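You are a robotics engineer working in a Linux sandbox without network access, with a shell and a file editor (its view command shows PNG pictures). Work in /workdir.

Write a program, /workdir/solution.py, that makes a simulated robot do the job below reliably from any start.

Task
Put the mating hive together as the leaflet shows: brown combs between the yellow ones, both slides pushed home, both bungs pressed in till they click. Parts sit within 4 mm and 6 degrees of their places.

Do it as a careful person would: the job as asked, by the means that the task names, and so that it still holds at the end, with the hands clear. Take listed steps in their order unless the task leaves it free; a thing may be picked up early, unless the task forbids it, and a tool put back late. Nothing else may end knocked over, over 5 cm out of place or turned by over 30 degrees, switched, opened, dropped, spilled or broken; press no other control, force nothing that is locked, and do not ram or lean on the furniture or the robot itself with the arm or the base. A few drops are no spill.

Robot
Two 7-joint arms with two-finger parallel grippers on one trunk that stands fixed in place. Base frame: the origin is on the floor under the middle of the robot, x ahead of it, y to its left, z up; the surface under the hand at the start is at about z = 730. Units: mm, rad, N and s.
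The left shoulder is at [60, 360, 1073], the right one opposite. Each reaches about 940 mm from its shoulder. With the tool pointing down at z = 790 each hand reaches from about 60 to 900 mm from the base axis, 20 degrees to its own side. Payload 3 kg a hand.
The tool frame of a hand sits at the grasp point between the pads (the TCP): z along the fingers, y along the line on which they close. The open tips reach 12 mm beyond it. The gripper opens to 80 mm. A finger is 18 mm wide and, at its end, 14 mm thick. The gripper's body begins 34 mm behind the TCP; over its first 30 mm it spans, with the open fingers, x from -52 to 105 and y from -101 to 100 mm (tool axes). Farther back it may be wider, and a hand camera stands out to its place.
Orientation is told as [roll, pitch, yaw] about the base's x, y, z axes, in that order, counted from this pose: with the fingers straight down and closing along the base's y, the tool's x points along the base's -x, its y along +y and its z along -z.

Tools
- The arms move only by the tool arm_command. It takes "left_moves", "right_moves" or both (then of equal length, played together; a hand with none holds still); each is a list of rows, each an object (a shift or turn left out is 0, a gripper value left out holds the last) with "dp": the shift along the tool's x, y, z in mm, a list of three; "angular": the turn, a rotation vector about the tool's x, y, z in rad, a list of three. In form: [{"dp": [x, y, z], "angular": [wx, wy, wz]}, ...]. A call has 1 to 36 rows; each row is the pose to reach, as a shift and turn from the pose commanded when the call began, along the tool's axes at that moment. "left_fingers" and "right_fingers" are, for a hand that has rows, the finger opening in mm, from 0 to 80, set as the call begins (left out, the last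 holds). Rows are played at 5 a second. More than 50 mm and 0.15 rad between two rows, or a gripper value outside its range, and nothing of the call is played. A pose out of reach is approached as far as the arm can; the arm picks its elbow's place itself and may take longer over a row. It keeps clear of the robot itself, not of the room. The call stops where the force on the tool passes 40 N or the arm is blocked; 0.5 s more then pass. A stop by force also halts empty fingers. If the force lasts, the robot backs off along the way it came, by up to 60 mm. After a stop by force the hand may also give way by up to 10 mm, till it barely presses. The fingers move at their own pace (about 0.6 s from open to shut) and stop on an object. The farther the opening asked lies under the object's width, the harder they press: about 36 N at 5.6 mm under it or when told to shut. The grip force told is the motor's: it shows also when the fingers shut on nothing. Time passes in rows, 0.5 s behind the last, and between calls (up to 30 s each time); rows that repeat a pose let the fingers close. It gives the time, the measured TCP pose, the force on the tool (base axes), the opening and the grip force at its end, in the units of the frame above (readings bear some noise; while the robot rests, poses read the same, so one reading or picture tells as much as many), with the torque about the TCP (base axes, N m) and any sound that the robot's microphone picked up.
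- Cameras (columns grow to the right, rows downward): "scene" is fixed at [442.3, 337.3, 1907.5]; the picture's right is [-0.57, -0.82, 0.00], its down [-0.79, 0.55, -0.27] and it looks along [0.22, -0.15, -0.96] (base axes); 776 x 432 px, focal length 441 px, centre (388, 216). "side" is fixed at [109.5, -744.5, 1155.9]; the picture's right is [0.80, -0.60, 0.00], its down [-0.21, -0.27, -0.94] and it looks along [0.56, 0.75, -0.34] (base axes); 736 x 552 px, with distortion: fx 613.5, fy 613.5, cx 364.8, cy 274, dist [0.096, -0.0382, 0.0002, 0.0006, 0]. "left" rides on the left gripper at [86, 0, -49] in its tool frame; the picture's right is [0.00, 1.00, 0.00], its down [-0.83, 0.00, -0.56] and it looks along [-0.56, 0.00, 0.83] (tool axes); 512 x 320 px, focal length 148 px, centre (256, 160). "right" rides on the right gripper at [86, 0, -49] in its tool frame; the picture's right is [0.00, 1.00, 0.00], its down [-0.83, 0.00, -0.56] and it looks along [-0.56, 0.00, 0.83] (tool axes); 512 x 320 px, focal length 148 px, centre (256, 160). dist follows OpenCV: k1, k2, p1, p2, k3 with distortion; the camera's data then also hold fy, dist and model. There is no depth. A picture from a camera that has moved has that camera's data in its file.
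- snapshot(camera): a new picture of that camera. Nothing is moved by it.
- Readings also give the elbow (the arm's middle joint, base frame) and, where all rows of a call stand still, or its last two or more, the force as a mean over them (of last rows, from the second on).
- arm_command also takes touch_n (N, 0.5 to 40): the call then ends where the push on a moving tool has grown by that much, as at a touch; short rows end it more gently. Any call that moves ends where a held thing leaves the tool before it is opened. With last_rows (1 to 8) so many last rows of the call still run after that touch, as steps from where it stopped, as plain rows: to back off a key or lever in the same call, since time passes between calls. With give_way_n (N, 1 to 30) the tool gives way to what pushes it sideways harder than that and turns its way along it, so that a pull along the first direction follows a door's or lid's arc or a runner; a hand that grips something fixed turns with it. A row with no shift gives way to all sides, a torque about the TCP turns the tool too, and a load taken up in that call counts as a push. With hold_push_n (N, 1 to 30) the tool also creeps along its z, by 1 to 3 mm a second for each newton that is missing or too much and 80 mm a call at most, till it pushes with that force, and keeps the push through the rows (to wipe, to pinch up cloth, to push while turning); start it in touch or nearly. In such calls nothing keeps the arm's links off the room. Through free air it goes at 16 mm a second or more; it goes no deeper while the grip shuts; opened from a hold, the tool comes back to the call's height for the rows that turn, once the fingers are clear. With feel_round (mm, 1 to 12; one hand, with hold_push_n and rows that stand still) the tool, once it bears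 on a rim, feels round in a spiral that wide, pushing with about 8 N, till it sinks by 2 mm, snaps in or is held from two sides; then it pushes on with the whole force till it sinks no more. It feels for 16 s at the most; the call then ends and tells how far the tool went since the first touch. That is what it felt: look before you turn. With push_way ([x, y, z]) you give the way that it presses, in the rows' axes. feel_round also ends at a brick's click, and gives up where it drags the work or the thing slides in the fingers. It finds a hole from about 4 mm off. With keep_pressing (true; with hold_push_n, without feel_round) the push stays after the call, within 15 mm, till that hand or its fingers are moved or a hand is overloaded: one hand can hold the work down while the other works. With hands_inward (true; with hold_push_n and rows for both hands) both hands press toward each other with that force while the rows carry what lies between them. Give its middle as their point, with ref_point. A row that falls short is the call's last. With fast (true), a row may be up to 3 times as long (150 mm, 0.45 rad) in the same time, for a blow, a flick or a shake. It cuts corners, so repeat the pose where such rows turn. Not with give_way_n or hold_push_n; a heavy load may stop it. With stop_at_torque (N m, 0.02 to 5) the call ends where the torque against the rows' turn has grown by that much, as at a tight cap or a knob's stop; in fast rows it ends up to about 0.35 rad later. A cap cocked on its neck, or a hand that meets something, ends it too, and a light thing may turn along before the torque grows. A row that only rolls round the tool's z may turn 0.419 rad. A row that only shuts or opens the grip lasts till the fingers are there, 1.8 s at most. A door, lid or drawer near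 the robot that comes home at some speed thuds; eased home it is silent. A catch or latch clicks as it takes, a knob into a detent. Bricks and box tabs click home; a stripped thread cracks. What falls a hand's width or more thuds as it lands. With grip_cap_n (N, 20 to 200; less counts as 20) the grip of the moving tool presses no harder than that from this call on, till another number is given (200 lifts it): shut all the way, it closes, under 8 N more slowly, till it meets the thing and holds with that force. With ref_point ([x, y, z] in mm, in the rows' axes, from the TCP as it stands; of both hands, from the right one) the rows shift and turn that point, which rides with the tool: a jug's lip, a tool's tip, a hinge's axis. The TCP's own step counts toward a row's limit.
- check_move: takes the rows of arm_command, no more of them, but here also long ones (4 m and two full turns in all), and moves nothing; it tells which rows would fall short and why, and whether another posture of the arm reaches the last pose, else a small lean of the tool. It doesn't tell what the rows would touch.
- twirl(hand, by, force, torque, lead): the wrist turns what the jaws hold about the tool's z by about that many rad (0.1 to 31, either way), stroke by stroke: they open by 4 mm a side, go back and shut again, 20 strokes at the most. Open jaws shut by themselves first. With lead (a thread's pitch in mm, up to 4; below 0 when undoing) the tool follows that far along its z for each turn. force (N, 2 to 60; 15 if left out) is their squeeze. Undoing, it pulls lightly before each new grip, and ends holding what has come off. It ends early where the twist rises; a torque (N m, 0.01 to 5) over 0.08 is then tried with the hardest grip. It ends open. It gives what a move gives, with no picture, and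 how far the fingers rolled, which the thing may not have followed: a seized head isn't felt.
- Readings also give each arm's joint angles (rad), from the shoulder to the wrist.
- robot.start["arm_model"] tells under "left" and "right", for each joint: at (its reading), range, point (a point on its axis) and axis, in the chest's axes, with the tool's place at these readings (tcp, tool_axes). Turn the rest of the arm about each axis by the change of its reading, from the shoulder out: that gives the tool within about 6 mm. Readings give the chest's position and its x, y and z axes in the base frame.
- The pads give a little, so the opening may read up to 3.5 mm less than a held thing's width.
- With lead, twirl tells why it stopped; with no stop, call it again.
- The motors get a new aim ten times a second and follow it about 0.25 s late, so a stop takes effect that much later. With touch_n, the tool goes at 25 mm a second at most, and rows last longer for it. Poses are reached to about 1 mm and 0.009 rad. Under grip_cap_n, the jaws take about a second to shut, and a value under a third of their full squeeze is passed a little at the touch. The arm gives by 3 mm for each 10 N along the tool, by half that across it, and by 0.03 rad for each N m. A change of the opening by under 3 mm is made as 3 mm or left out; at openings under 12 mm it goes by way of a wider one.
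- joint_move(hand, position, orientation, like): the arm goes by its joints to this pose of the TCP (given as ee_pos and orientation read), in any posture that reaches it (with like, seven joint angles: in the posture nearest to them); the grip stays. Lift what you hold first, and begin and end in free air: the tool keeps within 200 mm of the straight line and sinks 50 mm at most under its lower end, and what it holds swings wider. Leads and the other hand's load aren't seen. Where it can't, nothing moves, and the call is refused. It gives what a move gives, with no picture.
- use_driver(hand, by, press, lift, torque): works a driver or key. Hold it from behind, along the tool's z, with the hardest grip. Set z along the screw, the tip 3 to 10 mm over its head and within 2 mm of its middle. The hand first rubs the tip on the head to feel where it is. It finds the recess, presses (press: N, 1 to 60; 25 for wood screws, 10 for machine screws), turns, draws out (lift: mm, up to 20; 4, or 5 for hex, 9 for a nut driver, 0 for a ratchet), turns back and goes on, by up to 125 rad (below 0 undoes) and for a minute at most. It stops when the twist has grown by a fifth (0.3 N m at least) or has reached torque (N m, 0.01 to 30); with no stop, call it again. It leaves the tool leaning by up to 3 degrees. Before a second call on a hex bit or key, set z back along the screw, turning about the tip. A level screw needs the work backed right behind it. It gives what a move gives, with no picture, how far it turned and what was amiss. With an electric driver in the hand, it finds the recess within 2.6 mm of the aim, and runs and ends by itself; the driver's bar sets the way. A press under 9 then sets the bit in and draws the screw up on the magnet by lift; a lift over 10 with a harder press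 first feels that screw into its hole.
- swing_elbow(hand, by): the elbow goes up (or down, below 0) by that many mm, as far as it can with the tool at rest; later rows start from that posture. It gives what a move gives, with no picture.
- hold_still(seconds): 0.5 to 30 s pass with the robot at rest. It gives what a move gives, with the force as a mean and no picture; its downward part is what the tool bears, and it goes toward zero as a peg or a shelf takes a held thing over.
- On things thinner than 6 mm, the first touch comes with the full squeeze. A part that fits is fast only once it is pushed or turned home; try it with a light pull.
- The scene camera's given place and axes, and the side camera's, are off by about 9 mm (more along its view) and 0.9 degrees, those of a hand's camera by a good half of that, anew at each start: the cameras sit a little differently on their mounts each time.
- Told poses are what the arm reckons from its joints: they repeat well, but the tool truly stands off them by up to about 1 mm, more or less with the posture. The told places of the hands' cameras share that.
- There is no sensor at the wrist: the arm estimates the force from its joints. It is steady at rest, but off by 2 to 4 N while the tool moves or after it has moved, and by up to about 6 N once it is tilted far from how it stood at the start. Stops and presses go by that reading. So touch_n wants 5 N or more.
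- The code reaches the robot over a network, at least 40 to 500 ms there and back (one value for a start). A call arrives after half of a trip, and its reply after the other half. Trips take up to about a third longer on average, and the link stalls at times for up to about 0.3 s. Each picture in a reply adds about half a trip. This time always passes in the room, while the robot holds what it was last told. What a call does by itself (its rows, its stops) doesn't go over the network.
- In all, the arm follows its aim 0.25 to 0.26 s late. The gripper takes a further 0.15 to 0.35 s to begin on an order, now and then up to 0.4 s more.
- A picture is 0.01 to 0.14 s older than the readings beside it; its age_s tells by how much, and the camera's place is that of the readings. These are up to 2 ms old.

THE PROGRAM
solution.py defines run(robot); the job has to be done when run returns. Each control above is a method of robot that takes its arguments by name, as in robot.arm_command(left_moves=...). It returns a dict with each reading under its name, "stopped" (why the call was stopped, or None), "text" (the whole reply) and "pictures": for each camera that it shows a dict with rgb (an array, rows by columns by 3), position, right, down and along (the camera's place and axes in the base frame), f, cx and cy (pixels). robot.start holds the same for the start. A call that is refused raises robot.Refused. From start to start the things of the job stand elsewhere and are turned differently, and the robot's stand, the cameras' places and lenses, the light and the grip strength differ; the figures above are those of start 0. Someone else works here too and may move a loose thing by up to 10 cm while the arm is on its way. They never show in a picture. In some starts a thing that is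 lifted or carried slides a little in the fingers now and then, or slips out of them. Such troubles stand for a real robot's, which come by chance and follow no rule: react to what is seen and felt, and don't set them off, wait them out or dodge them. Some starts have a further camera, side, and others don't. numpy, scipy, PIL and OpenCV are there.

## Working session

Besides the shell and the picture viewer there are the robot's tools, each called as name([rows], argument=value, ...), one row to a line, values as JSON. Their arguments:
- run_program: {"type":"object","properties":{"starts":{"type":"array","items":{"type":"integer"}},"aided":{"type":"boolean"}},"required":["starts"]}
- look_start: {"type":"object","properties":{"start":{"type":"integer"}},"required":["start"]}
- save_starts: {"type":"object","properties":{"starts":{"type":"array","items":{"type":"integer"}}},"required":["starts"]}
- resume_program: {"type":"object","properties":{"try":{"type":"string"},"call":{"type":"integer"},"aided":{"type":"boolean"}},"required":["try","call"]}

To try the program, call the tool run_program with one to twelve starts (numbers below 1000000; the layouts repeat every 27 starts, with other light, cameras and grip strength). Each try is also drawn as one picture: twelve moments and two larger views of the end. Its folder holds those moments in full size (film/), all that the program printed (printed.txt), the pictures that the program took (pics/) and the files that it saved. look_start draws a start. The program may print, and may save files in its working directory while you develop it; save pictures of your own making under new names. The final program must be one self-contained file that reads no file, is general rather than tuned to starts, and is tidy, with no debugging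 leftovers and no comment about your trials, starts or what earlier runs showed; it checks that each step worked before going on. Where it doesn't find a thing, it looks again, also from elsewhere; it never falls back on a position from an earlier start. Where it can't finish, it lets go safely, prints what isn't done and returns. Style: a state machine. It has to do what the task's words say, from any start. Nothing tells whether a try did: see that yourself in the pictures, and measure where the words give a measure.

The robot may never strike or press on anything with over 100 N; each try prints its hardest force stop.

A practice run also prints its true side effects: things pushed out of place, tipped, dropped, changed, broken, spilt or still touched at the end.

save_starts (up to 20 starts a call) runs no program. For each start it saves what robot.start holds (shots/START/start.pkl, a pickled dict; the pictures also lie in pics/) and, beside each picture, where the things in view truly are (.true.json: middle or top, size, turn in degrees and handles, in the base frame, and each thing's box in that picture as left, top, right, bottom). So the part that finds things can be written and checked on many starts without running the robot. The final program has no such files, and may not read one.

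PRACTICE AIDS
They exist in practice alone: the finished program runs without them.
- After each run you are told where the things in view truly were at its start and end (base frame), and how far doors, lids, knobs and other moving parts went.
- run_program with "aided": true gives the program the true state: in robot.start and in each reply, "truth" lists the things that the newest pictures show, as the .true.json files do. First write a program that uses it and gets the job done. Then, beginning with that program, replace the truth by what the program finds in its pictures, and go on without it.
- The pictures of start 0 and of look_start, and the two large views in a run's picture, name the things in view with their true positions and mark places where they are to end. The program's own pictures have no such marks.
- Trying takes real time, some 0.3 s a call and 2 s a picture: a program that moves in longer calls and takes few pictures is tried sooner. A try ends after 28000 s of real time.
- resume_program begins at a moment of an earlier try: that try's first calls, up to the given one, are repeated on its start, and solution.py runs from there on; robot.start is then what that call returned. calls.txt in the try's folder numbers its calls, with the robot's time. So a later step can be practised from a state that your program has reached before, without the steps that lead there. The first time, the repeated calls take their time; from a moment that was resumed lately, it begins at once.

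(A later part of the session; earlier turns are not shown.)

```bash
cd /workdir && wc -l src/*.py && cat src/h_job.py
```

```text
   212 src/a_geom.py
   100 src/b_model.py
   217 src/c_fit.py
   274 src/d_find.py
   164 src/d_hunt.py
   192 src/e_arm.py
   811 src/f_plan.py
   187 src/g_bench.py
   491 src/h_job.py
     4 src/z_run.py
  2652 total


# ---------------------------------------------------------- the state machine

# Two rounds of the bench, as poses of the left hand (x, y, z, yaw, tilt); mirrored for the right one.
TOURS = ([(600, 300, 1080, 0, -15), (690, 170, 1060, -35, -5), (790, 300, 1050, 0, 3), (700, 400, 1050, -90, -15),
          (690, 500, 1060, 30, -8)],
         [(640, 110, 1040, 0, -12), (770, 130, 1050, -40, 12), (700, 280, 1040, 40, -10), (780, 430, 1050, 10, 5),
          (620, 450, 1040, -30, -18)])
PATIENCE = 8  # Setbacks in one step.
MOST_MOVES = 20  # Plans for one step.
TIME_LIMIT = 2400
NUDGES = np.array([(0, 0), (0, 0), (1, 0), (-1, 0), (0, 1), (0, -1), (1, 1), (-1, 1), (-1, -1), (1, -1),
                   (2, 0), (-2, 0), (0, 2), (0, -2)])
PLAY = {"floor": 2.0, "feeder": 1.7, "roof": 1.9}


def vantage(hand, x, y, z, yaw, tilt):
    return tool_pose(x, y * SIDE[hand], z, yaw * SIDE[hand], tilt)


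class State(Enum):
    SURVEY = auto()
    CHOOSE = auto()
    PLAN = auto()
    APPROACH = auto()
    GRIP = auto()
    DRAG = auto()
    PULL = auto()
    CARRY = auto()
    INSERT = auto()
    RELEASE = auto()
    PUSH = auto()
    CHECK = auto()
    REVIEW = auto()
    RECOVER = auto()
    SEARCH = auto()
    FINISH = auto()
    END = auto()


class Job:
    """Each state is a method of the same name that gives the next state."""

    def __init__(self, robot):
        self.arms, self.bench, self.steps = Arms(robot), Bench(), leaflet()
        self.step, self.move, self.origin, self.lost, self.likely = self.steps[0], None, None, None, []
        self.reviews, self.tours = ["roof", None], 0

    def run(self, state=State.SURVEY):
        while state is not State.END:
            try:
                state = getattr(self, state.name.lower())()
            except (Trouble, Lost, self.arms.robot.Refused) as setback:
                print(f"{self.step.name}: {setback}")
                self.step.setbacks += 1
                self.lost = getattr(setback, "thing", None)
                hopeless = self.step.setbacks > PATIENCE + 3 * bool(self.bench.held)
                state = State.END if state is State.FINISH else State.FINISH if hopeless else State.RECOVER

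    # Helpers

    def go(self, hand, end, opening, **options):
        """Takes a hand, with what it holds, to a pose by a clear route."""
        arms = self.arms
        load = self.bench.held if self.bench.held and self.bench.held.hand == hand else None
        if max(apart(arms.tool(hand), end)) < 1.5 and (load or abs(arms.opening(hand) - opening) < 3):
            return
        path = route(hand, arms.tool(hand), end, max(opening, arms.opening(hand)), self.bench.standing, load)
        if path is None:
            raise Trouble("no clear route")
        arms.travel(hand, *path, fingers=None if load else opening, **options)

    def park(self, hand):
        self.go(hand, vantage(hand, *PARKING), 80)
        if self.arms.wound_up(hand):
            self.arms.unwind(hand)
        self.arms.raise_elbow(hand)

    def unwind(self, hand):
        """Has a wound-up arm change its posture, high up and as much nearer to its shoulder as that takes."""
        arms = self.arms
        high = shift(z=max(TABLE + 300 - arms.tool(hand)[2, 3], 1)) @ arms.tool(hand)
        inward = (vantage(hand, *PARKING) - high)[:3, 3] * [1, 1, 0]
        for _ in range(10):  # With a joint at its end, the arm climbs only bit by bit.
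            if arms.tool(hand)[2, 3] > TABLE + 230 or arms.move(hand, high, pace=15) != OUT_OF_REACH:
                break
        for share in (0, 0.3, 0.6):
            arms.move(hand, shift(*inward * share) @ high, pace=15)
            if arms.tool(hand)[2, 3] < TABLE + 200 or arms.unwind(hand):
                break

    def reach(self, hand, end, opening):
        """Takes an empty hand to its next work, with the other one out of the way."""
        self.park(OTHER[hand])
        self.go(hand, end, opening)
        if self.arms.wound_up(hand):
            self.unwind(hand)
            self.go(hand, end, opening)
        self.arms.raise_elbow(hand)

    def rise(self, hand, height=HOVER, spare=0):
        arms, tool = self.arms, self.arms.tool(hand)
        path = [within_reach(hand, above(tool, z), 2 + spare * z / height) for z in (2, 25, height)]
        stopped = arms.move(hand, *path, pace=15)
        if stopped == OUT_OF_REACH and arms.wound_up(hand):
            self.unwind(hand)
        elif stopped:
            raise Trouble(f"the {hand} hand can't rise: {stopped}")

    def look(self):
        return [self.arms.snapshot(hand) for hand in HANDS]

    def tour(self):
        """Views of the whole bench from the free hands, from other places than the last time."""
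        views, held = [], self.bench.held
        hands = without(HANDS, held and held.hand)
        for hand in hands:
            self.park(hand)
        if held:
            self.withdraw()
            self.go(held.hand, shift(z=40) @ vantage(held.hand, *PARKING), 0, pace=25, spin=5)
        for hand in hands:
            for spot in TOURS[self.tours % 2]:
                self.go(hand, vantage(hand, *spot), 80)
                views.append(self.arms.snapshot(hand))
            self.park(hand)
        self.tours += 1
        return views

    def circle(self, spot, height, slant=1 / 3):
        """Views of one spot from all round it, from that height over it or as low as there is room."""
        hand, views = "left" if spot[1] > 0 else "right", []
        for twist_angle in (70, -10, -90, -170):
            turned = Posture(hand, tool_pose(max(spot[0], 560), *spot[1:])).twisted(twist_angle)
            ends = (within_reach(hand, turned @ shift(slant * z, 0, -z)) for z in range(int(height), 400, 15))
            for end in itertools.islice((end for end in ends if hand_clear(hand, end, 80, self.bench.standing, 20)), 1):
                self.reach(hand, end, 80)
            views.append(self.arms.snapshot(hand))
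        return views

    def hunt(self, thing, views, radius):
        """Searches these views for a part that may have fallen over, and looks from close by if they leave a doubt."""
        bench, last = self.bench, thing.pose
        certain = bench.find_fallen(thing, views, radius, self.likely)
        toppled_feeder = thing.kind == "feeder" and lean_of(thing.pose) > 20  # Its opening shows only from the side.
        if certain and thing.kind != "bung" and not toppled_feeder:
            return True
        views = self.circle(thing.middle, 30 + 1.2 * thing.shape.radius, 0.7 if toppled_feeder else 1 / 3)
        if bench.find_fallen(thing, views, 50, self.likely):
            return True
        bench.hand_over(thing, last)
        return False

    def holding(self, offset):
        """The tool pose that has the held thing at that offset from its place."""
        return self.move.place.at(offset) @ inverse(self.move.thing.pose)

    def watch(self, margin=0.22):
        """Measures the thing in hand and its host in the same pictures; gives how far out of its place it is."""
        thing, hand, _, place, _ = self.move
        views = self.look()
        self.bench.measure_held(thing, views, margin)
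        if place.host:
            self.bench.measure(place.host, views, (5, 3, 2))
        return place.miss(self.arms.tool(hand) @ thing.pose)[0]

    def align(self, offset):
        for _ in range(3):
            self.arms.travel(self.move.hand, self.holding(offset), pace=5, touch_n=9)
            self.watch()
            if max(apart(self.arms.aims[self.move.hand], self.holding(offset))) < 0.8:
                break

    def thread(self, first, last, aside):
        """Takes the thing in hand past a catch, trying a little to each side if it snags."""
        thing, hand, _, place, _ = self.move
        level = thing.kind == "floor"  # Its thin edge is stroked down over the slot till it finds it.
        across = np.array([UP, 0 * UP]) if level else turn("z", 25 * self.step.setbacks)[:2, :3]
        stroke = 2.5 * UP * level
        marks = ((first + 4, 1), (0.8 * first + 0.2 * last, 1), (0.2 * first + 0.8 * last, -1), (last, 0))
        for nudge in NUDGES[:4 if level else None] @ across * PLAY.get(thing.kind, 1.4):
            offsets = [place.outward * out + stroke * share + aside + nudge for out, share in marks]
            self.align(offsets[0])
            touched = self.arms.move(hand, *map(self.holding, offsets), pace=1.5, touch_n=8)
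            if touched:
                self.check_grip()
                self.arms.travel(hand, shift(*place.host.pose[:3, :3] @ place.outward * 3) @ self.arms.tool(hand), pace=2)
            if self.watch(0.1 if touched else 0.22) < last + (5 if level else 2.5) and not touched:
                return
        raise Trouble("it doesn't go in")

    def check_grip(self):
        if self.arms.opening(self.move.hand) < self.move.grip.width / 2:
            raise Trouble("the fingers are empty")

    def withdraw(self):
        """Eases the thing in hand out of where it is."""
        thing, hand = self.move[:2]
        tool, way = self.arms.tool(hand), 22 * UP
        if thing.kind == "floor":
            slot = self.steps[0].places(self.bench.all("body")[0])[0]
            out, aside = slot.miss(tool @ thing.pose)
            if -5 < out < 134 and np.linalg.norm(aside) < 7:
                way = slot.host.pose[:3, :3] @ slot.outward * (136 - out)
        self.arms.travel(hand, shift(*way) @ tool, pace=5)

    def let_go(self, thing, opening, host=None):
        hand = thing.hand
        self.bench.hand_over(thing, self.arms.tool(hand) @ thing.pose, host=host)
        self.arms.fingers(hand, opening)

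    def next_step(self):
        return next((step for step in self.steps if not step.done), None)

    # States

    def survey(self):
        wanted, views = Counter(step.kind for step in self.steps) + Counter(["body"]), []
        for _ in range(3):
            views += self.tour()
            self.bench.things = identify(views[-20:])
            missing = wanted - Counter(thing.kind for thing in self.bench.things)
            if not missing and all(thing.is_sure for thing in self.bench.things if thing.kind not in FRAMES):
                break
        if missing:
            print("Not found:", ", ".join(missing))
        Planner.edge = Finder(views, self.bench.things).edge()
        return State.FINISH if missing else State.CHOOSE

    def choose(self):
        step = self.next_step()
        if self.reviews and self.reviews[0] == (step and step.kind):
            return State.REVIEW
        self.step = step or self.step
        return State.PLAN if step else State.FINISH

    def plan(self):
        step = self.step
        step.plans += 1
        if step.setbacks > PATIENCE or step.plans > MOST_MOVES or self.arms.reply["clock"] > TIME_LIMIT:
            return State.FINISH
        parts = [step.thing] if step.thing else without(self.bench.all(step.kind), *(other.thing for other in self.steps))
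        body, places = self.bench.all("body")[0], step.places(self.bench.all(step.host)[0])
        things = without(self.bench.things, *self.bench.ousted(parts))
        planners = [Planner(part, things) for part in sorted(parts, key=lambda part: (bool(part.host), part.rests))]
        ideas = [lambda: step.entered() and step.pushes < 3 and planners[0].push(step.place()),
                 lambda: step.kind == "grid" and parts[0].host and Stands(body, things).better(step, parts[0], 1.5),
                 *(partial(planner.direct if planner.thing.host else planner.find, places) for planner in planners),
                 lambda: step.entered() and planners[0].push(step.place()),
                 lambda: planners[0].find(places) if planners[0].thing.host else planners[0].free_up(places),
                 lambda: (step.entered() or not step.thing) and Stands(body, things).better(step, planners[0].thing),
                 lambda: planners[0].make_room(places, Planner.salvage),
                 lambda: planners[0].slide(places, 16),
                 lambda: planners[0].make_room(places, Planner.slide),
                 lambda: not planners[0].thing.host and Stands(body, things).aside(step, planners[0].thing)]
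        self.move = next(filter(None, (idea() for idea in ideas)), None)
        if self.move is None and max(step.misses()) < 7:
            print(f"{step.name}: it may be a little off its place, but can't be reached to mend that")
            step.accept()
            return State.CHOOSE
        if self.move is None:
            step.setbacks += 2
            raise Trouble("no way to do it")
        return {Transfer: State.APPROACH, Pull: State.PULL, Push: State.PUSH}[type(self.move)]

    def approach(self):
        thing, hand, grip, _, _ = self.move
        planned, kind, things = thing.pose, thing.kind, self.bench.things
        self.reach(hand, above(planned @ grip.taking, HOVER), grip.opening)
        views = self.look()
        self.bench.locate(thing, views)
        if thing.host and thing.host.kind == "rack":
            tell_apart(family(thing.host, things)[1:], views, things)
        return State.PLAN if thing.kind != kind or max(apart(planned, thing.pose)) > 5 else State.GRIP

    def grip(self):
        thing, hand, grip, place, track = self.move
        arms, planned = self.arms, thing.pose
        arms.travel(hand, above(planned @ grip.taking, 28), pace=15)
        self.bench.locate(thing, [arms.snapshot(hand)], (4, 2))
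        if apart(planned, thing.pose)[1] > 30:
            self.rise(hand, 45)
            return State.PLAN
        tool = thing.pose @ grip.taking
        self.bench.sightings.clear()
        arms.move(hand, above(tool, 28), above(tool, 2), tool, pace=3, touch_n=9)
        if max(apart(arms.tool(hand), tool)) > 2.5 or not -4 < arms.fingers(hand, 0) - grip.width < 4 + abs(grip.cant) / 2:
            thing.failed_grips.append((hand, grip))
            raise Lost(thing) if len(thing.failed_grips) % 2 == 0 else Trouble("the fingers didn't get hold of the part")
        if track:
            return State.DRAG
        self.origin = place if thing.host and thing.host.kind in ("body", "crown") else present_place(thing)
        self.bench.hand_over(thing, gripped(inverse(arms.tool(hand)) @ thing.pose, grip), hand)
        return State.CARRY

    def drag(self):
        thing, hand, grip, _, track = self.move
        # Scraping over the bench would shake the floor slide out, so once that is in the body is lifted a little.
        lift, tools = shift(z=12 if self.steps[0].thing else 2), [pose @ grip.pose for pose in track]
        try:
            self.arms.travel(hand, lift @ self.arms.tool(hand), *(lift @ tool for tool in tools), pace=10, spin=2.5)
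            self.arms.travel(hand, tools[-1], pace=3)
        finally:
            reached = self.arms.tool(hand) @ inverse(grip.pose)
            self.bench.relocate(thing, on_table(*reached[:2, 3], yaw_of(reached)))
        self.arms.fingers(hand, grip.opening)
        self.rise(hand)
        self.bench.measure(thing, self.look(), (10, 6, 3, 2))
        return State.PLAN

    def pull(self):
        thing, hand, point, press, way, place = self.move
        arms, planned = self.arms, thing.pose
        self.reach(hand, above(press, HOVER), 0)
        self.bench.measure(thing, self.look())
        if max(apart(planned, thing.pose)) > 5:
            return State.PLAN
        moved = (thing.middle - apply(planned, thing.shape.middle)) * [1, 1, 0]
        self.bench.sightings.clear()
        arms.travel(hand, shift(*moved) @ press, pace=12)
        if not arms.move(hand, shift(*moved - 24 * UP) @ press, pace=1.2, touch_n=7):
            raise Lost(thing)
        start = arms.tool(hand)
        arms.move(hand, shift(*way - moved) @ start, pace=6, hold_push_n=12, push_way=(start[:3, :3].T @ -UP).tolist())
        if place:
            self.step.thing, thing.host = thing, place.host
            self.rise(hand, 45)
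            return State.CHECK
        poses = towed(thing, point + moved, (arms.tool(hand) - start)[:3, 3] * [1, 1, 0])
        slider = Slider(thing, self.bench.things)
        (halfway, _), (thing.pose, thing.rests) = map(slider.landing, (poses[len(poses) // 2], poses[-1]))
        self.rise(hand)
        self.bench.measure(thing, self.look(), (12, 6, 3, 2), [poses[0], halfway])
        return State.PLAN

    def carry(self):
        _, hand, grip, place, _ = self.move
        self.withdraw()
        self.go(hand, within_reach(hand, shift(z=SAG) @ self.holding(place.way[0])), grip.width, pace=25, spin=5)
        return State.INSERT

    def insert(self):
        thing, hand, _, place, _ = self.move
        arms, end = self.arms, place.way[-1] @ place.outward
        out = self.watch(margin=0)
        if place.catches:
            before = place.outward * (place.catches[0][0] + 4)
            arms.travel(hand, *map(self.holding, [*place.way[:-1][:2], before]), pace=5, touch_n=9)
        for first, out in place.catches:
            # The roof has to pass the crown board, which may lie a little off the body, before it meets the body.
            crown = thing.kind == "roof" and first > 15 and next(step for step in self.steps if step.kind == "crown")
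            self.thread(first, out, crown.place().miss(crown.thing.pose)[1] if crown else 0)
        early = out > end + 9 and arms.move(hand, self.holding(place.outward * (end + 6)), pace=5, touch_n=10)
        if early and place.host:
            raise Trouble("it stops short of its place")
        firm = thing.kind == "gate" and bool(place.host)
        if not early:
            arms.move(hand, self.holding(place.outward * (end or (-8 if firm else -1.5))), pace=1.2, touch_n=16 if firm else 7)
        self.check_grip()
        return State.RELEASE

    def release(self):
        thing, hand, grip, place, _ = self.move
        self.let_go(thing, letting_go(thing, grip, place), place.host)
        if not place.host:
            thing.pose, thing.rests = place.settled, place is not self.origin or stands_on_bench(place.pose)
        elif place.host.kind == self.step.host:
            self.step.thing, self.step.pushes = thing, 0
        self.rise(hand, 45)
        return State.PLAN if self.step.entered() else State.CHECK

    def push(self):
        thing, hand, poke = self.move
        step, arms, place = self.step, self.arms, self.step.place()

        def tool(out):
            return place.host.pose @ shift(*place.outward * out) @ poke

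        self.reach(hand, above(tool(max(step.misses()[0], 0) + 9), 45), 0)
        self.bench.locate(thing, self.look(), place=place)
        if step.seated():
            step.accept()
            return State.CHOOSE
        if not step.entered():
            raise Trouble("it isn't in its way in")
        start, clicks = tool(max(step.misses()[0], 0) + 9), arms.clicks
        step.pushes += 1
        arms.travel(hand, above(start, 45), above(start, 2), start, pace=5, touch_n=9)
        if thing.kind == "floor":
            arms.move(hand, tool(-3), pace=2, touch_n=12)
        else:
            for depth, pace in ((5, 2), (10, 2), (15, 2), (20, 2), (30, 1 + step.pushes * 2)):
                if arms.move(hand, tool(-depth), pace=pace) or arms.clicks > clicks:
                    break
            step.clicked |= arms.clicks > clicks
        arms.travel(hand, tool(9), above(tool(9), 45), pace=8, fingers=None)
        thing.pose = place.host.pose @ place.pose
        return State.CHECK

    def check(self):
        thing, step = self.move.thing, self.step
        if not (thing.host and thing.host.kind == step.host):
            self.bench.locate(thing, self.look(), (8, 5, 3, 2))
            return State.CHOOSE
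        views = self.look()
        self.bench.locate(thing, views, place=step.place())
        if not step.seated():
            self.rise(self.move.hand, 50)
            self.bench.locate(thing, views + self.look(), place=step.place())
        if not step.seated():
            raise Trouble("it isn't home")
        step.accept()
        return State.CHOOSE

    def review(self):
        """Looks over the parts that later work can shift, before the roof goes on and at the end."""
        body, kinds = self.bench.all("body")[0], ("floor", "crown" if self.reviews.pop(0) else "roof")
        x, y, _ = apply(body.pose, [0, -50, 0])
        hand = "left" if y > 20 else "right"
        self.reach(hand, within_reach(hand, tool_pose(x, y, TABLE + 235, yaw_of(body.pose) + 90, 5)), 80)
        views = self.look()
        for step in self.steps:
            if step.done and step.kind in kinds:
                self.bench.locate(step.thing, views, place=step.place())
                if step.seated(0.7):
                    step.accept()
                else:
                    step.done, step.pushes = False, 0
        return State.CHOOSE

    def recover(self):
        arms, held = self.arms, self.bench.held
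        self.likely = []
        if self.step.kind == "roof" and not self.step.thing:  # The crown board may have shifted into its way.
            self.reviews = ["roof", None]
        if held and arms.fingers(held.hand, 0) < self.move.grip.width / 2:
            self.let_go(held, 30)
            self.lost, self.likely = held, [self.origin, self.move.place]
        elif held and not self.lost and (self.step.setbacks % 2 == 0 or self.step.setbacks > PATIENCE):
            held.failed_grips.append((held.hand, self.move.grip))
            self.move = self.move._replace(place=self.origin)
        for hand in without(HANDS, self.bench.held and self.bench.held.hand):
            if arms.tool(hand)[2, 3] < TABLE + 230:
                if isinstance(self.move, Transfer) and 2 < arms.opening(hand) < self.move.grip.opening - 3:
                    arms.fingers(hand, min(arms.opening(hand) + 8, self.move.grip.opening))
                self.rise(hand, spare=5 * self.step.setbacks)
        for hand in filter(arms.wound_up, HANDS):
            if self.bench.held and held.hand == hand and held.kind == "floor":
                self.withdraw()
            self.unwind(hand)
        if self.bench.held:
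            return State.SEARCH if self.lost else State.CARRY
        return State.SEARCH if self.lost or self.step.setbacks % 2 == 0 else State.CHOOSE

    def search(self):
        """Looks for a lost thing from here, then from all round it; failing that, looks at everything again."""
        lost, bench, dropped = self.lost, self.bench, bool(self.likely)
        may_lie = lost and lost.kind in PARTS and not bench.held
        found = lost and not (dropped or may_lie and lost.failed_grips) and bench.find_again(lost, self.look(), 170, 0.5)
        if may_lie and not found:
            found = self.hunt(lost, self.circle(np.r_[lost.middle[:2], TABLE], 200 + lost.shape.radius), 200)
        if not found:
            views = self.tour()
            for thing in [thing for thing in bench.standing if not thing.host and thing is not lost]:
                try:
                    bench.measure(thing, nearest_views(views, thing, 5))
                except Lost:
                    bench.find_again(thing, views, 170, 0.4)
            if lost and not (self.hunt(lost, views, 450) if may_lie else bench.find_again(lost, views, 450, 0.4)):
                raise Lost(lost)
        if dropped:
            self.step.claim(lost, bench.all(self.step.host)[0])
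        for step in self.steps:
            step.done = step.done and step.seated(0.7)
        return State.CARRY if bench.held else State.CHOOSE

    def finish(self):
        for step in self.steps:
            if not step.done:
                print("Not done:", step.name)
        held = self.bench.held
        if held:
            hand, tool = held.hand, self.arms.tool(held.hand)
            lowest = apply(tool @ held.pose, held.shape.corners)[:, 2].min()
            self.arms.move(hand, shift(z=TABLE - lowest) @ tool, pace=4, touch_n=7)
            self.let_go(held, self.move.grip.opening)
            self.rise(hand)
        for hand in HANDS:
            self.park(hand)
        return State.END
```

```bash
cd /workdir && cat src/g_bench.py
```

```text
# ----------------------------------------------------------------- the bench

# How a part may have slid or swung between the pads, in the tool's frame.
SLIPS = [shift(x, 0, z) @ turn("y", angle) for x in range(-10, 11, 5) for z in range(-2, 17, 6) for angle in range(-16, 17, 8)]


class Lost(Exception):
    """A thing isn't where it was thought to be."""

    def __init__(self, thing):
        super().__init__(f"the {thing.kind} isn't where it was")
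        self.thing = thing


def jolts(pose):
    """Shifts by which a thing at that pose may have been knocked aside."""
    ways = [apply(turn("z", yaw_of(pose) + angle), [1, 0, 0]) for angle in (0, 90, 180, 270)]
    return [shift(*way * distance) for way in ways for distance in (8, 16)]


def in_fingers(thing):
    """The prior for a held thing: it can slide and turn only in the plane of the pads."""
    return stiffness(thing.pose, (3, 0.8, 3), (1, 3, 0.8))


def untouched(thing):
    """The prior for a thing that has hardly moved, so that a poor view can't undo a good one."""
    return stiffness(thing.pose, (0.4, 0.4, 0.05), (0.03, 0.03, 0.2))


def gripped(pose, grip):
    """The pose in the tool's frame that a thing at that pose takes when the jaws shut on it."""
    slack = untwist(pose @ grip.pose) * [1, 0, 1, 0, 1, 0]
    return twist(slack) @ inverse(grip.pose)


class Bench:
    """What is known of the things on the bench."""

    def __init__(self):
        self.things = []
        self.sightings = {}  # The views of each fallen part since anything was last touched.

    def all(self, kind):
        return [thing for thing in self.things if thing.kind == kind]

    @property
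    def standing(self):
        return [thing for thing in self.things if not thing.hand]

    @property
    def held(self):
        return next((thing for thing in self.things if thing.hand and not thing.host), None)

    def ousted(self, parts):
        """The small things that one of these parts must have knocked away, since it lies where they stood."""
        return [thing for thing in without(self.things, *parts) if thing.kind in ("gate", "bung") and not thing.host
                and any(gap(thing.shape, thing.pose, part.shape, part.pose, 0) < -4 for part in parts)]

    def relocate(self, thing, pose):
        """Puts a thing at that pose; what it carries goes along."""
        moved = pose @ inverse(thing.pose)
        for member in family(thing, self.things):
            member.pose = moved @ member.pose

    def hand_over(self, thing, pose, hand=None, host=None):
        """Notes that a thing, with what it carries, is now at that pose in a hand, or on a host or the bench."""
        self.relocate(thing, pose)
        thing.host, thing.rests = host, False
        for member in family(thing, self.things):
            member.hand = hand

    def _fit(self, thing, views, spans, starts, prior, favour=0.0):
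        """Takes the best of the fits from these starting poses; the first one is favoured by that much."""
        results = []
        for start in starts:
            self.relocate(thing, start)
            fit({thing: prior(thing)}, views, self.things, spans)
            results.append((thing.match + thing.weakest + favour * (not results), thing.match, thing.weakest, thing.pose))
            thing.pose = start
        _, thing.match, thing.weakest, pose = max(results, key=lambda result: result[0])
        self.relocate(thing, pose)

    def measure(self, thing, views, spans=(6, 3, 2), guesses=(), favour=0.0):
        """Corrects the pose of a standing thing from these views; raises Lost if they don't show it."""
        before = thing.pose
        if thing.rests and lean_of(before) < 5:
            before = on_table(*before[:2, 3], yaw_of(before))
        self._fit(thing, views, spans, [before, *guesses], loose, favour)
        if thing.weakest < 0.5 and (not thing.host or thing.kind == "crown"):
            starts = [thing.pose] + [jolt @ thing.pose for jolt in jolts(thing.pose)]
            self._fit(thing, views, spans, starts, loose, 0.12 * bool(thing.host))
        plausible = thing.match > 0.45 and (thing.seen > 200 or max(apart(before, thing.pose)) < 2.5)
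        least = (0.27 if thing.host else 0.33 if plausible else 0.39) - 0.07 * thing.false_alarms
        if thing.weakest < least or thing.match < 0.25 < thing.seen / 40:
            self.relocate(thing, before)
            raise Lost(thing)
        moved = np.linalg.norm(thing.middle - apply(before, thing.shape.middle))
        far_off = thing.grain > 3.2 and not thing.host
        if thing.seen < 15 or far_off and moved < 3 * thing.grain:
            self.relocate(thing, before)  # Too little of it shows, or too far off, to tell this from the camera's own error.
        elif thing.rests:
            self._has_stayed(thing, views, before, untouched, 0.22 if far_off else 0.1)
        elif thing in self.sightings and moved < 25:  # How far off it lies shows only from several sides.
            self.sightings[thing] += views
            self._fit(thing, self.sightings[thing], (4, 2), [before, thing.pose], loose)

    def _has_stayed(self, thing, views, before, prior, margin):
        """Gives up a new fit for one close to the pose before, unless the new one is by that margin better."""
        pose, match, weakest = thing.pose, thing.match, thing.weakest
        self._fit(thing, views, (2,), [before], prior)
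        if (match - thing.match) / 2 + weakest - thing.weakest < margin:
            return True
        self.relocate(thing, pose)
        thing.match, thing.weakest = match, weakest
        return False

    def measure_held(self, thing, views, margin):
        """Corrects the pose of a thing between the fingers, if another one fits by that margin better."""
        before = thing.pose
        self._fit(thing, views, (5, 3, 2), [before], in_fingers)
        if thing.match < 0.6 or thing.weakest < 0.42:
            first, score = thing.pose, thing.match + thing.weakest
            self._fit(thing, views, (4, 2), [slip @ before for slip in SLIPS], in_fingers)
            if thing.match + thing.weakest < score + 0.1:
                self._fit(thing, views, (2,), [first], in_fingers)
        if margin and self._has_stayed(thing, views, before, lambda _: stiffness(before, 0.5, 0.5), margin):
            self.relocate(thing, before)

    def locate(self, thing, views, spans=(6, 3, 2), place=None):
        """Measures a thing after what it stands on, trying it also all along the last of its way into that place."""
        if thing.host:
            self.locate(thing.host, views, spans)
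        guesses = [place.at(place.outward * out) for out in (0, 5, 10, 15)] if place else []
        if place and thing.kind in FRAMES:  # One that is in line with its notches has dropped into them.
            thing.pose, guesses[0] = guesses[0], thing.pose
        if thing.kind == "gate" and not thing.host:  # From afar, its tab may have been overlooked.
            flipped = (thing.pose @ about([0, 0, 37], turn(axis, 180)) for axis in ("x" if thing.rests else "xyz"))
            guesses = [pose for pose in flipped if apply(pose, thing.shape.corners)[:, 2].min() > TABLE - 5]
        # A small part's height shows poorly from above, so it takes a clearly better fit to overrule the expected one.
        favour = 0.25 * bool(place and thing.kind not in ("floor", "crown"))
        self.measure(thing, views, (3, 2) if thing.host else spans, guesses, favour)

    @staticmethod
    def _upright(thing, finder, radius, places):
        """The best candidate for a lost thing: in one of these places, or standing within that radius of where it was."""
        likely = [Thing(thing.kind, thing.pose, thing.rests, thing.host)] + [
            Thing(thing.kind, place.at(), not place.host and stands_on_bench(place.pose), place.host) for place in places]
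        found = finder.best(likely, (5, 3, 2))
        if found and found.weakest > 0.5:
            return found
        return max(found, finder.find(thing.kind, np.r_[thing.middle[:2], radius]), key=credit)

    def _adopt(self, thing, found):
        flips = FLIPS if thing.kind in ("rack", "block", "crown") else FLIPS[:1]
        if thing.kind == "bung" and 45 < lean_of(found.pose) < 135:  # It is round, so any side may count as the lower one.
            flips = [turn("z", np.degrees(np.arctan2(*-found.pose[2, 1::-1])))]
        self.sightings.pop(thing, None)
        thing.false_alarms = thing.false_alarms + 1 if np.linalg.norm(found.middle - thing.middle) < 4 else 0
        self.relocate(thing, min((found.pose @ flip for flip in flips), key=lambda pose: apart(pose, thing.pose)[1]))
        thing.rests, thing.host, thing.match, thing.weakest = found.rests, found.host, found.match, found.weakest

    def find_again(self, thing, views, radius, least, places=()):
        """Searches these views for a thing that may have been moved; gives whether it is found."""
        found = self._upright(thing, Finder(views, without(self.standing, *family(thing, self.things))), radius, places)
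        if found and found.weakest >= least:
            self._adopt(thing, found)
        return bool(found and found.weakest >= least)

    def find_fallen(self, thing, views, radius, places):
        """Puts a part that may have fallen over where it most likely lies; gives whether that is certain."""
        finder = Finder(views, without(self.standing, *family(thing, self.things)))
        upright = self._upright(thing, finder, radius, places)
        seeds = [place.at() for place in places] + ([upright.pose] if upright else [])
        found = Hunt(thing.kind, views, finder.known).find(thing.pose, radius, seeds)
        certain = found.match + found.weakest > 1.12 and found.paint > (0.3 if thing.kind == "bung" else 0.6)
        sideways = thing.kind == "grid" and certain and lean_of(found.pose) > 45
        if upright and upright.match + upright.weakest > found.match + found.weakest - 0.1 and not sideways:
            same_spot = np.linalg.norm((upright.middle - found.middle) * [1, 1, 0.6]) < 15
            if same_spot or not certain and upright.host and thing.kind != "bung":
                found, certain = upright, certain or upright.weakest > 0.5
        self._adopt(thing, found)
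        if not thing.host:
            self.sightings[thing] = nearest_views(views, thing, 5)
        return certain
```

```bash
cd /workdir && cat src/d_hunt.py; cat dev/lib.py; cat dev/lg; cat dev/tj | head -40
```

```text
class Hunt:
    """Searches for a fallen thing, however it lies, by the colours and edges that the known things don't explain."""

    def __init__(self, kind, views, known):
        self.kind, self.shape, self.views, self.known = kind, SHAPES[kind], views, known
        self.random = np.random.default_rng(0)
        self.skin = self.random.permutation(len(self.shape.skin))[:70]
        self.rims = self.random.permutation(np.flatnonzero(np.prod(self.shape.edge_sides, 1).sum(1) < 0.85))[:70]
        grids = [np.stack(np.meshgrid(*(np.arange(0, n, 2.0) for n in view.size)), -1) for view in views]
        casts = [[layer.reshape(grid.shape[:2]) for layer in view.cast(known, grid.reshape(-1, 2))[:2]]
                 for view, grid in zip(views, grids)]
        self.reaches, colours = zip(*casts)
        self.stains = self._stains(colours)
        self.lines = [self._lines(view, *cast) for view, cast in zip(views, casts)]

    def _stains(self, colours):
        """How much likelier each pixel's colour is on the fallen thing than on what should be there."""
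        pitch = np.array([0.1, 0.025, 0.05]) * (2 if self.kind in ("gate", "grid", "roof") else 1)
        cells = [(colour, *np.clip(cv2.blur(view.logs, (3, 3))[::2, ::2] / pitch + 16.5, 0, 31).astype(int).transpose(2, 0, 1))
                 for view, colour in zip(self.views, colours)]
        tally = np.zeros((len(COLOURS), 32, 32, 32))
        for cell in cells:
            np.add.at(tally, cell, 1)
        usual = gaussian_filter(tally, (0, 1, 1, 1)) / (tally.sum((1, 2, 3), keepdims=True) + 1)
        grid, own = (np.moveaxis(np.indices((32, 32, 32)), 0, -1) - 16) * pitch, 0
        for k, (name, (mean, spread)) in enumerate(PAINTS.items()):
            misses = ((grid - mean) / spread) ** 2
            usual[k] *= np.exp(-misses[..., 1:].sum(-1) / 4)
            own = own + (name in LOOKS[self.kind]) * np.exp(-misses.sum(-1) / 2) * (pitch / spread).prod() / 16
        evidence = (own - usual - 1e-6) / (own + usual + 1e-5)
        evidence[ROBOT] = 0
        return [evidence[cell] for cell in cells]

    def _lines(self, view, reach, colour):
        """The edges that aren't those of known things: complex numbers whose angle is twice the edge's."""
        slopes = [cv2.Sobel(view.logs * np.float32([1, 2.5, 1.5]), -1, dx, 1 - dx) / 8 for dx in (1, 0)]
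        lines = -((slopes[0] + 1j * slopes[1]) ** 2).sum(2)
        lines /= abs(lines) + 0.03 ** 2
        lines = gaussian_filter(lines, 1.3)[::2, ::2]
        known = sum(cv2.morphologyEx(np.float32(layer), cv2.MORPH_GRADIENT, np.ones((3, 3)))
                    for layer in (colour, np.log(reach) * 8))
        if self.kind == "bung":  # It has no long straight edges.
            lines *= 1.5 * np.clip(1.05 - abs(gaussian_filter(lines, 4)) / (gaussian_filter(abs(lines), 4) + 1e-3), 0, 0.67)
        return lines * np.where(known > 0.9, 0.2, 1) * (colour != ROBOT)

    def _shown(self, points):
        """For each view: the points' pixels, their cells in its maps, the ways to it, and how much each counts."""
        for view, reach in zip(self.views, self.reaches):
            pixels, inside = view.project(points)
            cells = tuple(np.moveaxis((pixels[..., ::-1] * inside[..., None] / 2 + 0.5).astype(int), -1, 0))
            way = view.pose[:3, 3] - points
            distance = np.sqrt(np.einsum("...i,...i", way, way))
            visible = inside & (distance < reach[cells] + 3)
            yield pixels, cells, way / distance[..., None], visible * 250 / np.maximum(distance, 250)

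    def _score(self, middles, turns, edges=1.0):
        shape, axes = self.shape, turns.as_matrix().transpose(0, 2, 1)
        skin, normals = (shape.skin[self.skin] - shape.middle) @ axes + middles[:, None], shape.skin_normals[self.skin] @ axes
        score = -np.maximum(TABLE - skin[..., 2].min(1), 0) / 40
        for stains, (_, cells, ways, weight) in zip(self.stains, self._shown(skin)):
            facing = np.maximum(np.einsum("...i,...i", ways, normals), 0)
            score += (stains[cells] * weight * facing).mean(1) * (0.3 if self.kind == "bung" else 1)
        if edges:
            rims = (shape.edge_points[self.rims] - shape.middle) @ axes + middles[:, None]
            ahead = rims + shape.edge_ways[self.rims] @ axes
            sides = [shape.edge_sides[self.rims, k] @ axes for k in (0, 1)]
            for view, lines, (pixels, cells, ways, weight) in zip(self.views, self.lines, self._shown(rims)):
                along = (view.project(ahead)[0] - pixels) @ [1, -1j]
                facing = np.maximum(*(np.einsum("...i,...i", ways, side) for side in sides)) > 0
                score += edges * (((lines[cells] * along ** 2).real / (abs(along) ** 2 + 0.01) - 0.08) * weight * facing).mean(1)
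        return score

    def poses(self, last, radius, likely, count=1600):
        """The poses round the last known one that explain the most, by a random search that narrows down."""
        shape, random = self.shape, self.random
        points = np.r_[last[:2, 3], TABLE + 80] + random.uniform(-1, 1, (200000, 3)) * (radius, radius, 80)
        points = points[points[:, 0] > MAP_X[0] + 30]
        maps = [gaussian_filter(abs(lines), 2) * 3 + stains * 0.3 if self.kind == "bung" else stains
                for lines, stains in zip(self.lines, self.stains)]
        promise = sum(layer[cells] * weight for layer, (_, cells, _, weight) in zip(maps, self._shown(points)))
        middles = random.permutation(points[np.argsort(-promise)[:int(count * shape.radius / 10)]])[:count]
        scatter = np.geomspace(0.1, 10, count)[:, None]
        quats = Rotation.from_matrix(last[:3, :3]).as_quat() + random.normal(size=(count, 4)) * scatter
        for k, pose in enumerate(likely):
            middles[k::12] = apply(pose, shape.middle) + random.normal(size=middles[k::12].shape) * 12
            quats[k::12] = Rotation.from_matrix(pose[:3, :3]).as_quat() + random.normal(size=quats[k::12].shape) * 0.08
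        turns = Rotation.from_quat(quats)
        for stage, spread in enumerate((1.0, 0.6, 0.35, 0.2, 0.1)):
            edges = stage / 2 + (self.kind == "bung")
            scores = self._score(middles, turns, edges)
            for _ in range(12 + 14 * stage):
                steps = random.normal(size=(len(scores), 6)) * spread * random.random((len(scores), 1))
                trial = middles + steps[:, :3] * shape.radius / 3, Rotation.from_rotvec(steps[:, 3:] / 2) * turns
                tried = self._score(*trial, edges)
                better = (tried > scores)[:, None]
                middles, scores = np.where(better, trial[0], middles), np.maximum(scores, tried)
                turns = Rotation.from_quat(np.where(better, trial[1].as_quat(), turns.as_quat()))
            keep, quats = [], turns.as_quat()
            for k in np.argsort(-scores):  # The best ones go on, but only a few at each spot and none twice.
                near = np.linalg.norm(middles[keep] - middles[k], axis=1) < shape.radius / 2
                if near.sum() < len(scores) / 8 and not (near & (abs(quats[keep] @ quats[k]) > 0.99)).any():
                    keep.append(k)
            keep = keep[:len(scores) // 2]
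            middles, turns = middles[keep], turns[keep]
        return [frame(middle, axes) @ shift(*-shape.middle) for middle, axes in zip(middles, turns.as_matrix())]

    def _merit(self, pose):
        return self._score(apply(pose, [self.shape.middle]), Rotation.from_matrix(pose[None, :3, :3]))[0]

    def rated(self, pose):
        """A candidate that is fitted from that pose, after how well its edges and paints hold, less what it overlaps."""
        thing = Thing(self.kind, pose)
        fit({thing: stiffness(pose, 8, 10)}, nearest_views(self.views, thing, 5), self.known + [thing], (7, 4, 2))
        thing.paint = self._merit(thing.pose)
        x, _, z = apply(thing.pose, self.shape.corners).T
        sunk = TABLE - z[x > Planner.edge].min(initial=TABLE)
        overlap = max(sunk, -min(gap(self.shape, thing.pose, other.shape, other.pose, 0) for other in self.known))
        newness = max(thing.paint + 0.2, 0.01) ** (1.0 if self.kind == "bung" else 0.3)
        return (thing.match + thing.weakest) * newness * thing.seen ** 0.15 * 0.95 ** max(overlap - 3, 0), thing

    def _pattern(self, pose):
        """How much more like its rim a queen grid at that pose shows on its top band and cross bar than on its slots."""
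        y, z = np.mgrid[-49:50:1.75, 3:102:1.75].reshape(2, -1)
        rim, solid, total = np.maximum(abs(y), abs(z - 52)) > 46, (z > 86) | (abs(z - 47) < 3), 0.0
        for view, (pixels, _, ways, weight) in zip(self.views, self._shown(apply(pose, np.c_[0 * y, y, z]))):
            colours, weight = read(view.logs, pixels[None])[0] * (0.4, 1, 1), weight * (ways @ pose[:3, 0]) ** 2
            if (weight[rim] > 0).any():
                unlike = np.minimum(np.linalg.norm(colours - np.median(colours[rim & (weight > 0)], 0), axis=1), 0.4)
                total += (np.average(unlike, weights=weight * ~rim + 1e-9) - unlike) @ (weight * (solid & ~rim))
        return total

    def _openness(self, pose):
        """How much more uneven than a plain wall the top of a feeder at that pose looks, across its handle."""
        x, y = np.meshgrid(np.arange(-16, 17, 4), np.arange(-15, 16, 1.5))
        total = 0.0
        for view, (pixels, _, ways, weight) in zip(self.views, self._shown(apply(pose, np.dstack([x, y, 0 * x + 98.4])))):
            lines = np.maximum(weight * (ways @ pose[:3, 2] - 0.15), 0).min(0)
            if lines.any():
                profile = np.average(read(view.logs, pixels)[..., 0], 1, lines)
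                unevenness = np.std(profile - np.polyval(np.polyfit(y[:, 0], profile, 1), y[:, 0]))
                total += lines.mean() * np.log(unevenness / 0.035 + 0.01)
        return total

    def find(self, last, radius, likely=()):
        """The best candidate within that radius of the last known pose."""
        pool = [self.rated(pose) for pose in self.poses(last, radius, likely)[:40]]
        for count in (4, 2, 1):
            pool.sort(key=lambda entry: -entry[0])
            for _, thing in pool[:count]:
                turned = [thing.pose @ about(self.shape.middle, frame([0, 0, 0], axes))
                          for axes in Rotation.create_group("O").as_matrix()]
                jolted = [thing.pose @ about(self.shape.middle, twist(step))
                          for step in self.random.normal(size=(4, 6)) * (4, 4, 4, 0.1, 0.1, 0.1)]
                pool += map(self.rated, sorted(turned, key=self._merit)[-8:] + jolted)
        thing = max(pool, key=lambda entry: entry[0])[1]
        if self.kind in ("grid", "feeder"):  # Their outlines are all but square.
            turned = [thing.pose @ about(self.shape.middle, turn("x", angle)) for angle in (0, 90, 180, 270)]
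            thing = self.rated(max(turned, key=self._pattern if self.kind == "grid" else self._openness))[1]
        elif self.kind == "bung":  # It is round, so its x axis can be taken to point downward.
            thing.pose = min((thing.pose @ turn("z", angle) for angle in range(0, 360, 2)), key=lambda pose: pose[2, 0])
        thing.rests = stands_on_bench(thing.pose)
        return thing
import sys,pickle,time,glob,json,os
sys.path.insert(0,'/workdir/tools')
for _f in sorted(glob.glob('/workdir/src/[a-y]*.py')): exec(compile(open(_f).read(),_f,'exec'))
from mont import mont,gam
def fmt(T): return '(%.1f %.1f %.1f y%.1f l%.1f)'%(*T[:3,3],yaw_of(T),lean_of(T))
KIND={'hive body':'body','floor slide':'floor','entrance slide':'gate','queen grid':'grid','syrup feeder':'feeder','foundation frame':'foundation','comb frame':'comb','crown board':'crown','hive roof':'roof','cork bung':'bung','slotted block':'block','frame rack':'rack'}
def from_truth(L):
    out=[]
    for t in L:
        if t['name'] not in KIND: continue
        k=KIND[t['name']];R=turn('z',t['yaw'])@turn('y',-t['tilt'] if k=='gate' and t['tilt']<5 else t['tilt'] if k=='grid' else 0)
        if k=='gate' and t['tilt']>5: R=turn('z',t['yaw'])@turn('y',t['tilt']*(1 if t['tilt']>80 else -1))
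        out.append(Thing(k,shift(*t['centre'])@R@shift(*-SHAPES[k].middle)))
    return out
def truth(s):
    T={}
    for f in sorted(glob.glob(f'/workdir/shots/{s%27}/pics/*.true.json')):
        for t in json.load(open(f))['things']: T[(t['name'],tuple(t['centre']))]=t
    return from_truth(T.values())
def load_views(path,keep_mounts=False):
    L=pickle.load(open(path,'rb'));m={c:np.eye(4) for c in HANDS+('scene',)};V=[]
    for e in L:
        T=e['told'];v=View(e['camera'],dict(rgb=e['rgb'],position=T[:3,3],right=T[:3,0],down=T[:3,1],along=T[:3,2],f=e['f'],cx=e['centre'][0]+.5,cy=e['centre'][1]+.5),e['mounts'] if keep_mounts else m,e['tools'],e['openings']);v.e=e;V.append(v)
    return V
def start_views(s):
    st=pickle.load(open(f'/workdir/shots/{s}/start.pkl','rb'))
    class R: start=st
    a=Arms(R)
    return [View(c,st['pictures'][c],a.mounts,{h:a.tool(h) for h in HANDS},{h:80 for h in HANDS}) for c in('left','right','scene')]
def overlay(view,groups,sc=3,crop=None):
    im=gam(cv2.resize(np.clip(view.rgb,0,255).astype('u1')[:,:,::-1],None,fx=sc,fy=sc,interpolation=cv2.INTER_CUBIC))
    allp=[]
    for g in groups:
        if g.view is not view: continue
        px=view.project(apply(view.place(g.thing),g.points))[0];w=g.pull(.8)[1]/g.trust;allp.append(px)
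        for p,a in zip(px,w): cv2.circle(im,tuple(np.round(((p+.5)*sc-.5)*16).astype(int)),12,(0,255,0) if a>.4 else (255,0,255),-1,cv2.LINE_AA,4)
    if crop and allp:
        p=np.vstack(allp);a=np.maximum(p.min(0)-crop,0)*sc;b=(p.max(0)+crop)*sc;im=im[int(a[1]):int(b[1]),int(a[0]):int(b[0])]
    return im
def draw(view,things,sc=2,crop=None):
    G=[Edges(view,t,things,2) for t in things];return overlay(view,[g for g in G if len(g.index)],sc,crop)
def thaw(L):
    th=[Thing(k,p,r) for k,p,r,_,_ in L]
    for t,e in zip(th,L): t.host=None if e[3] is None else th[e[3]];t.hand=e[4]
    return th
def rundir(r): return glob.glob('/workdir/runs/%s*'%r)[0] if not os.path.isdir('/workdir/runs/'+r) else '/workdir/runs/'+r
def lv(r,n):
    e=pickle.load(open(rundir(r)+'/views/%d.pkl'%n,'rb'));T=e['told']
    v=View(e['camera'],dict(rgb=e['rgb'],position=T[:3,3],right=T[:3,0],down=T[:3,1],along=T[:3,2],f=e['f'],cx=e['centre'][0]+.5,cy=e['centre'][1]+.5),e['mounts'],e['tools'],e['openings']);v.e=e;v.things=thaw(e['things']);v.n=n;return v
def job_at(r,n):
    S=pickle.load(open(rundir(r)+'/state/%d.pkl'%n,'rb'));J=Job.__new__(Job);J.bench=Bench();th=J.bench.things=thaw(S['things']);J.steps=leaflet()
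    for s,(i,done),c in zip(J.steps,S['steps'],S['clicked']):s.thing=None if i is None else th[i];s.done=done;s.clicked=c
    class A: reply=dict(clock=0)
    J.arms=A;J.step=J.next_step();return J
Planner.edge=511.
#!/bin/bash
# dev/lg RUN FROM [N]: log without the plain moves
awk -v n=$2 '/^[A-Z]+ \[/{split($0,a,"#");split(a[2],b," ");if(b[1]>=n)p=1} p' /workdir/runs/$1*/log.txt | grep -v "r  \[.*op[0-9.]* $\|_fingers': 80" | sed "s/'//g;s/left_//;s/right_//" | cut -c1-200 | head -${3:-100}
#!/bin/bash
cd /workdir; export OMP_NUM_THREADS=1; (timeout ${3:-560} python dev/t_job.py 0 $1 "$2" >/tmp/h0 2>&1 & timeout ${3:-560} python dev/t_job.py 1 $1 "$2" >/tmp/h1 2>&1; wait); sort -n /tmp/h0 /tmp/h1
```

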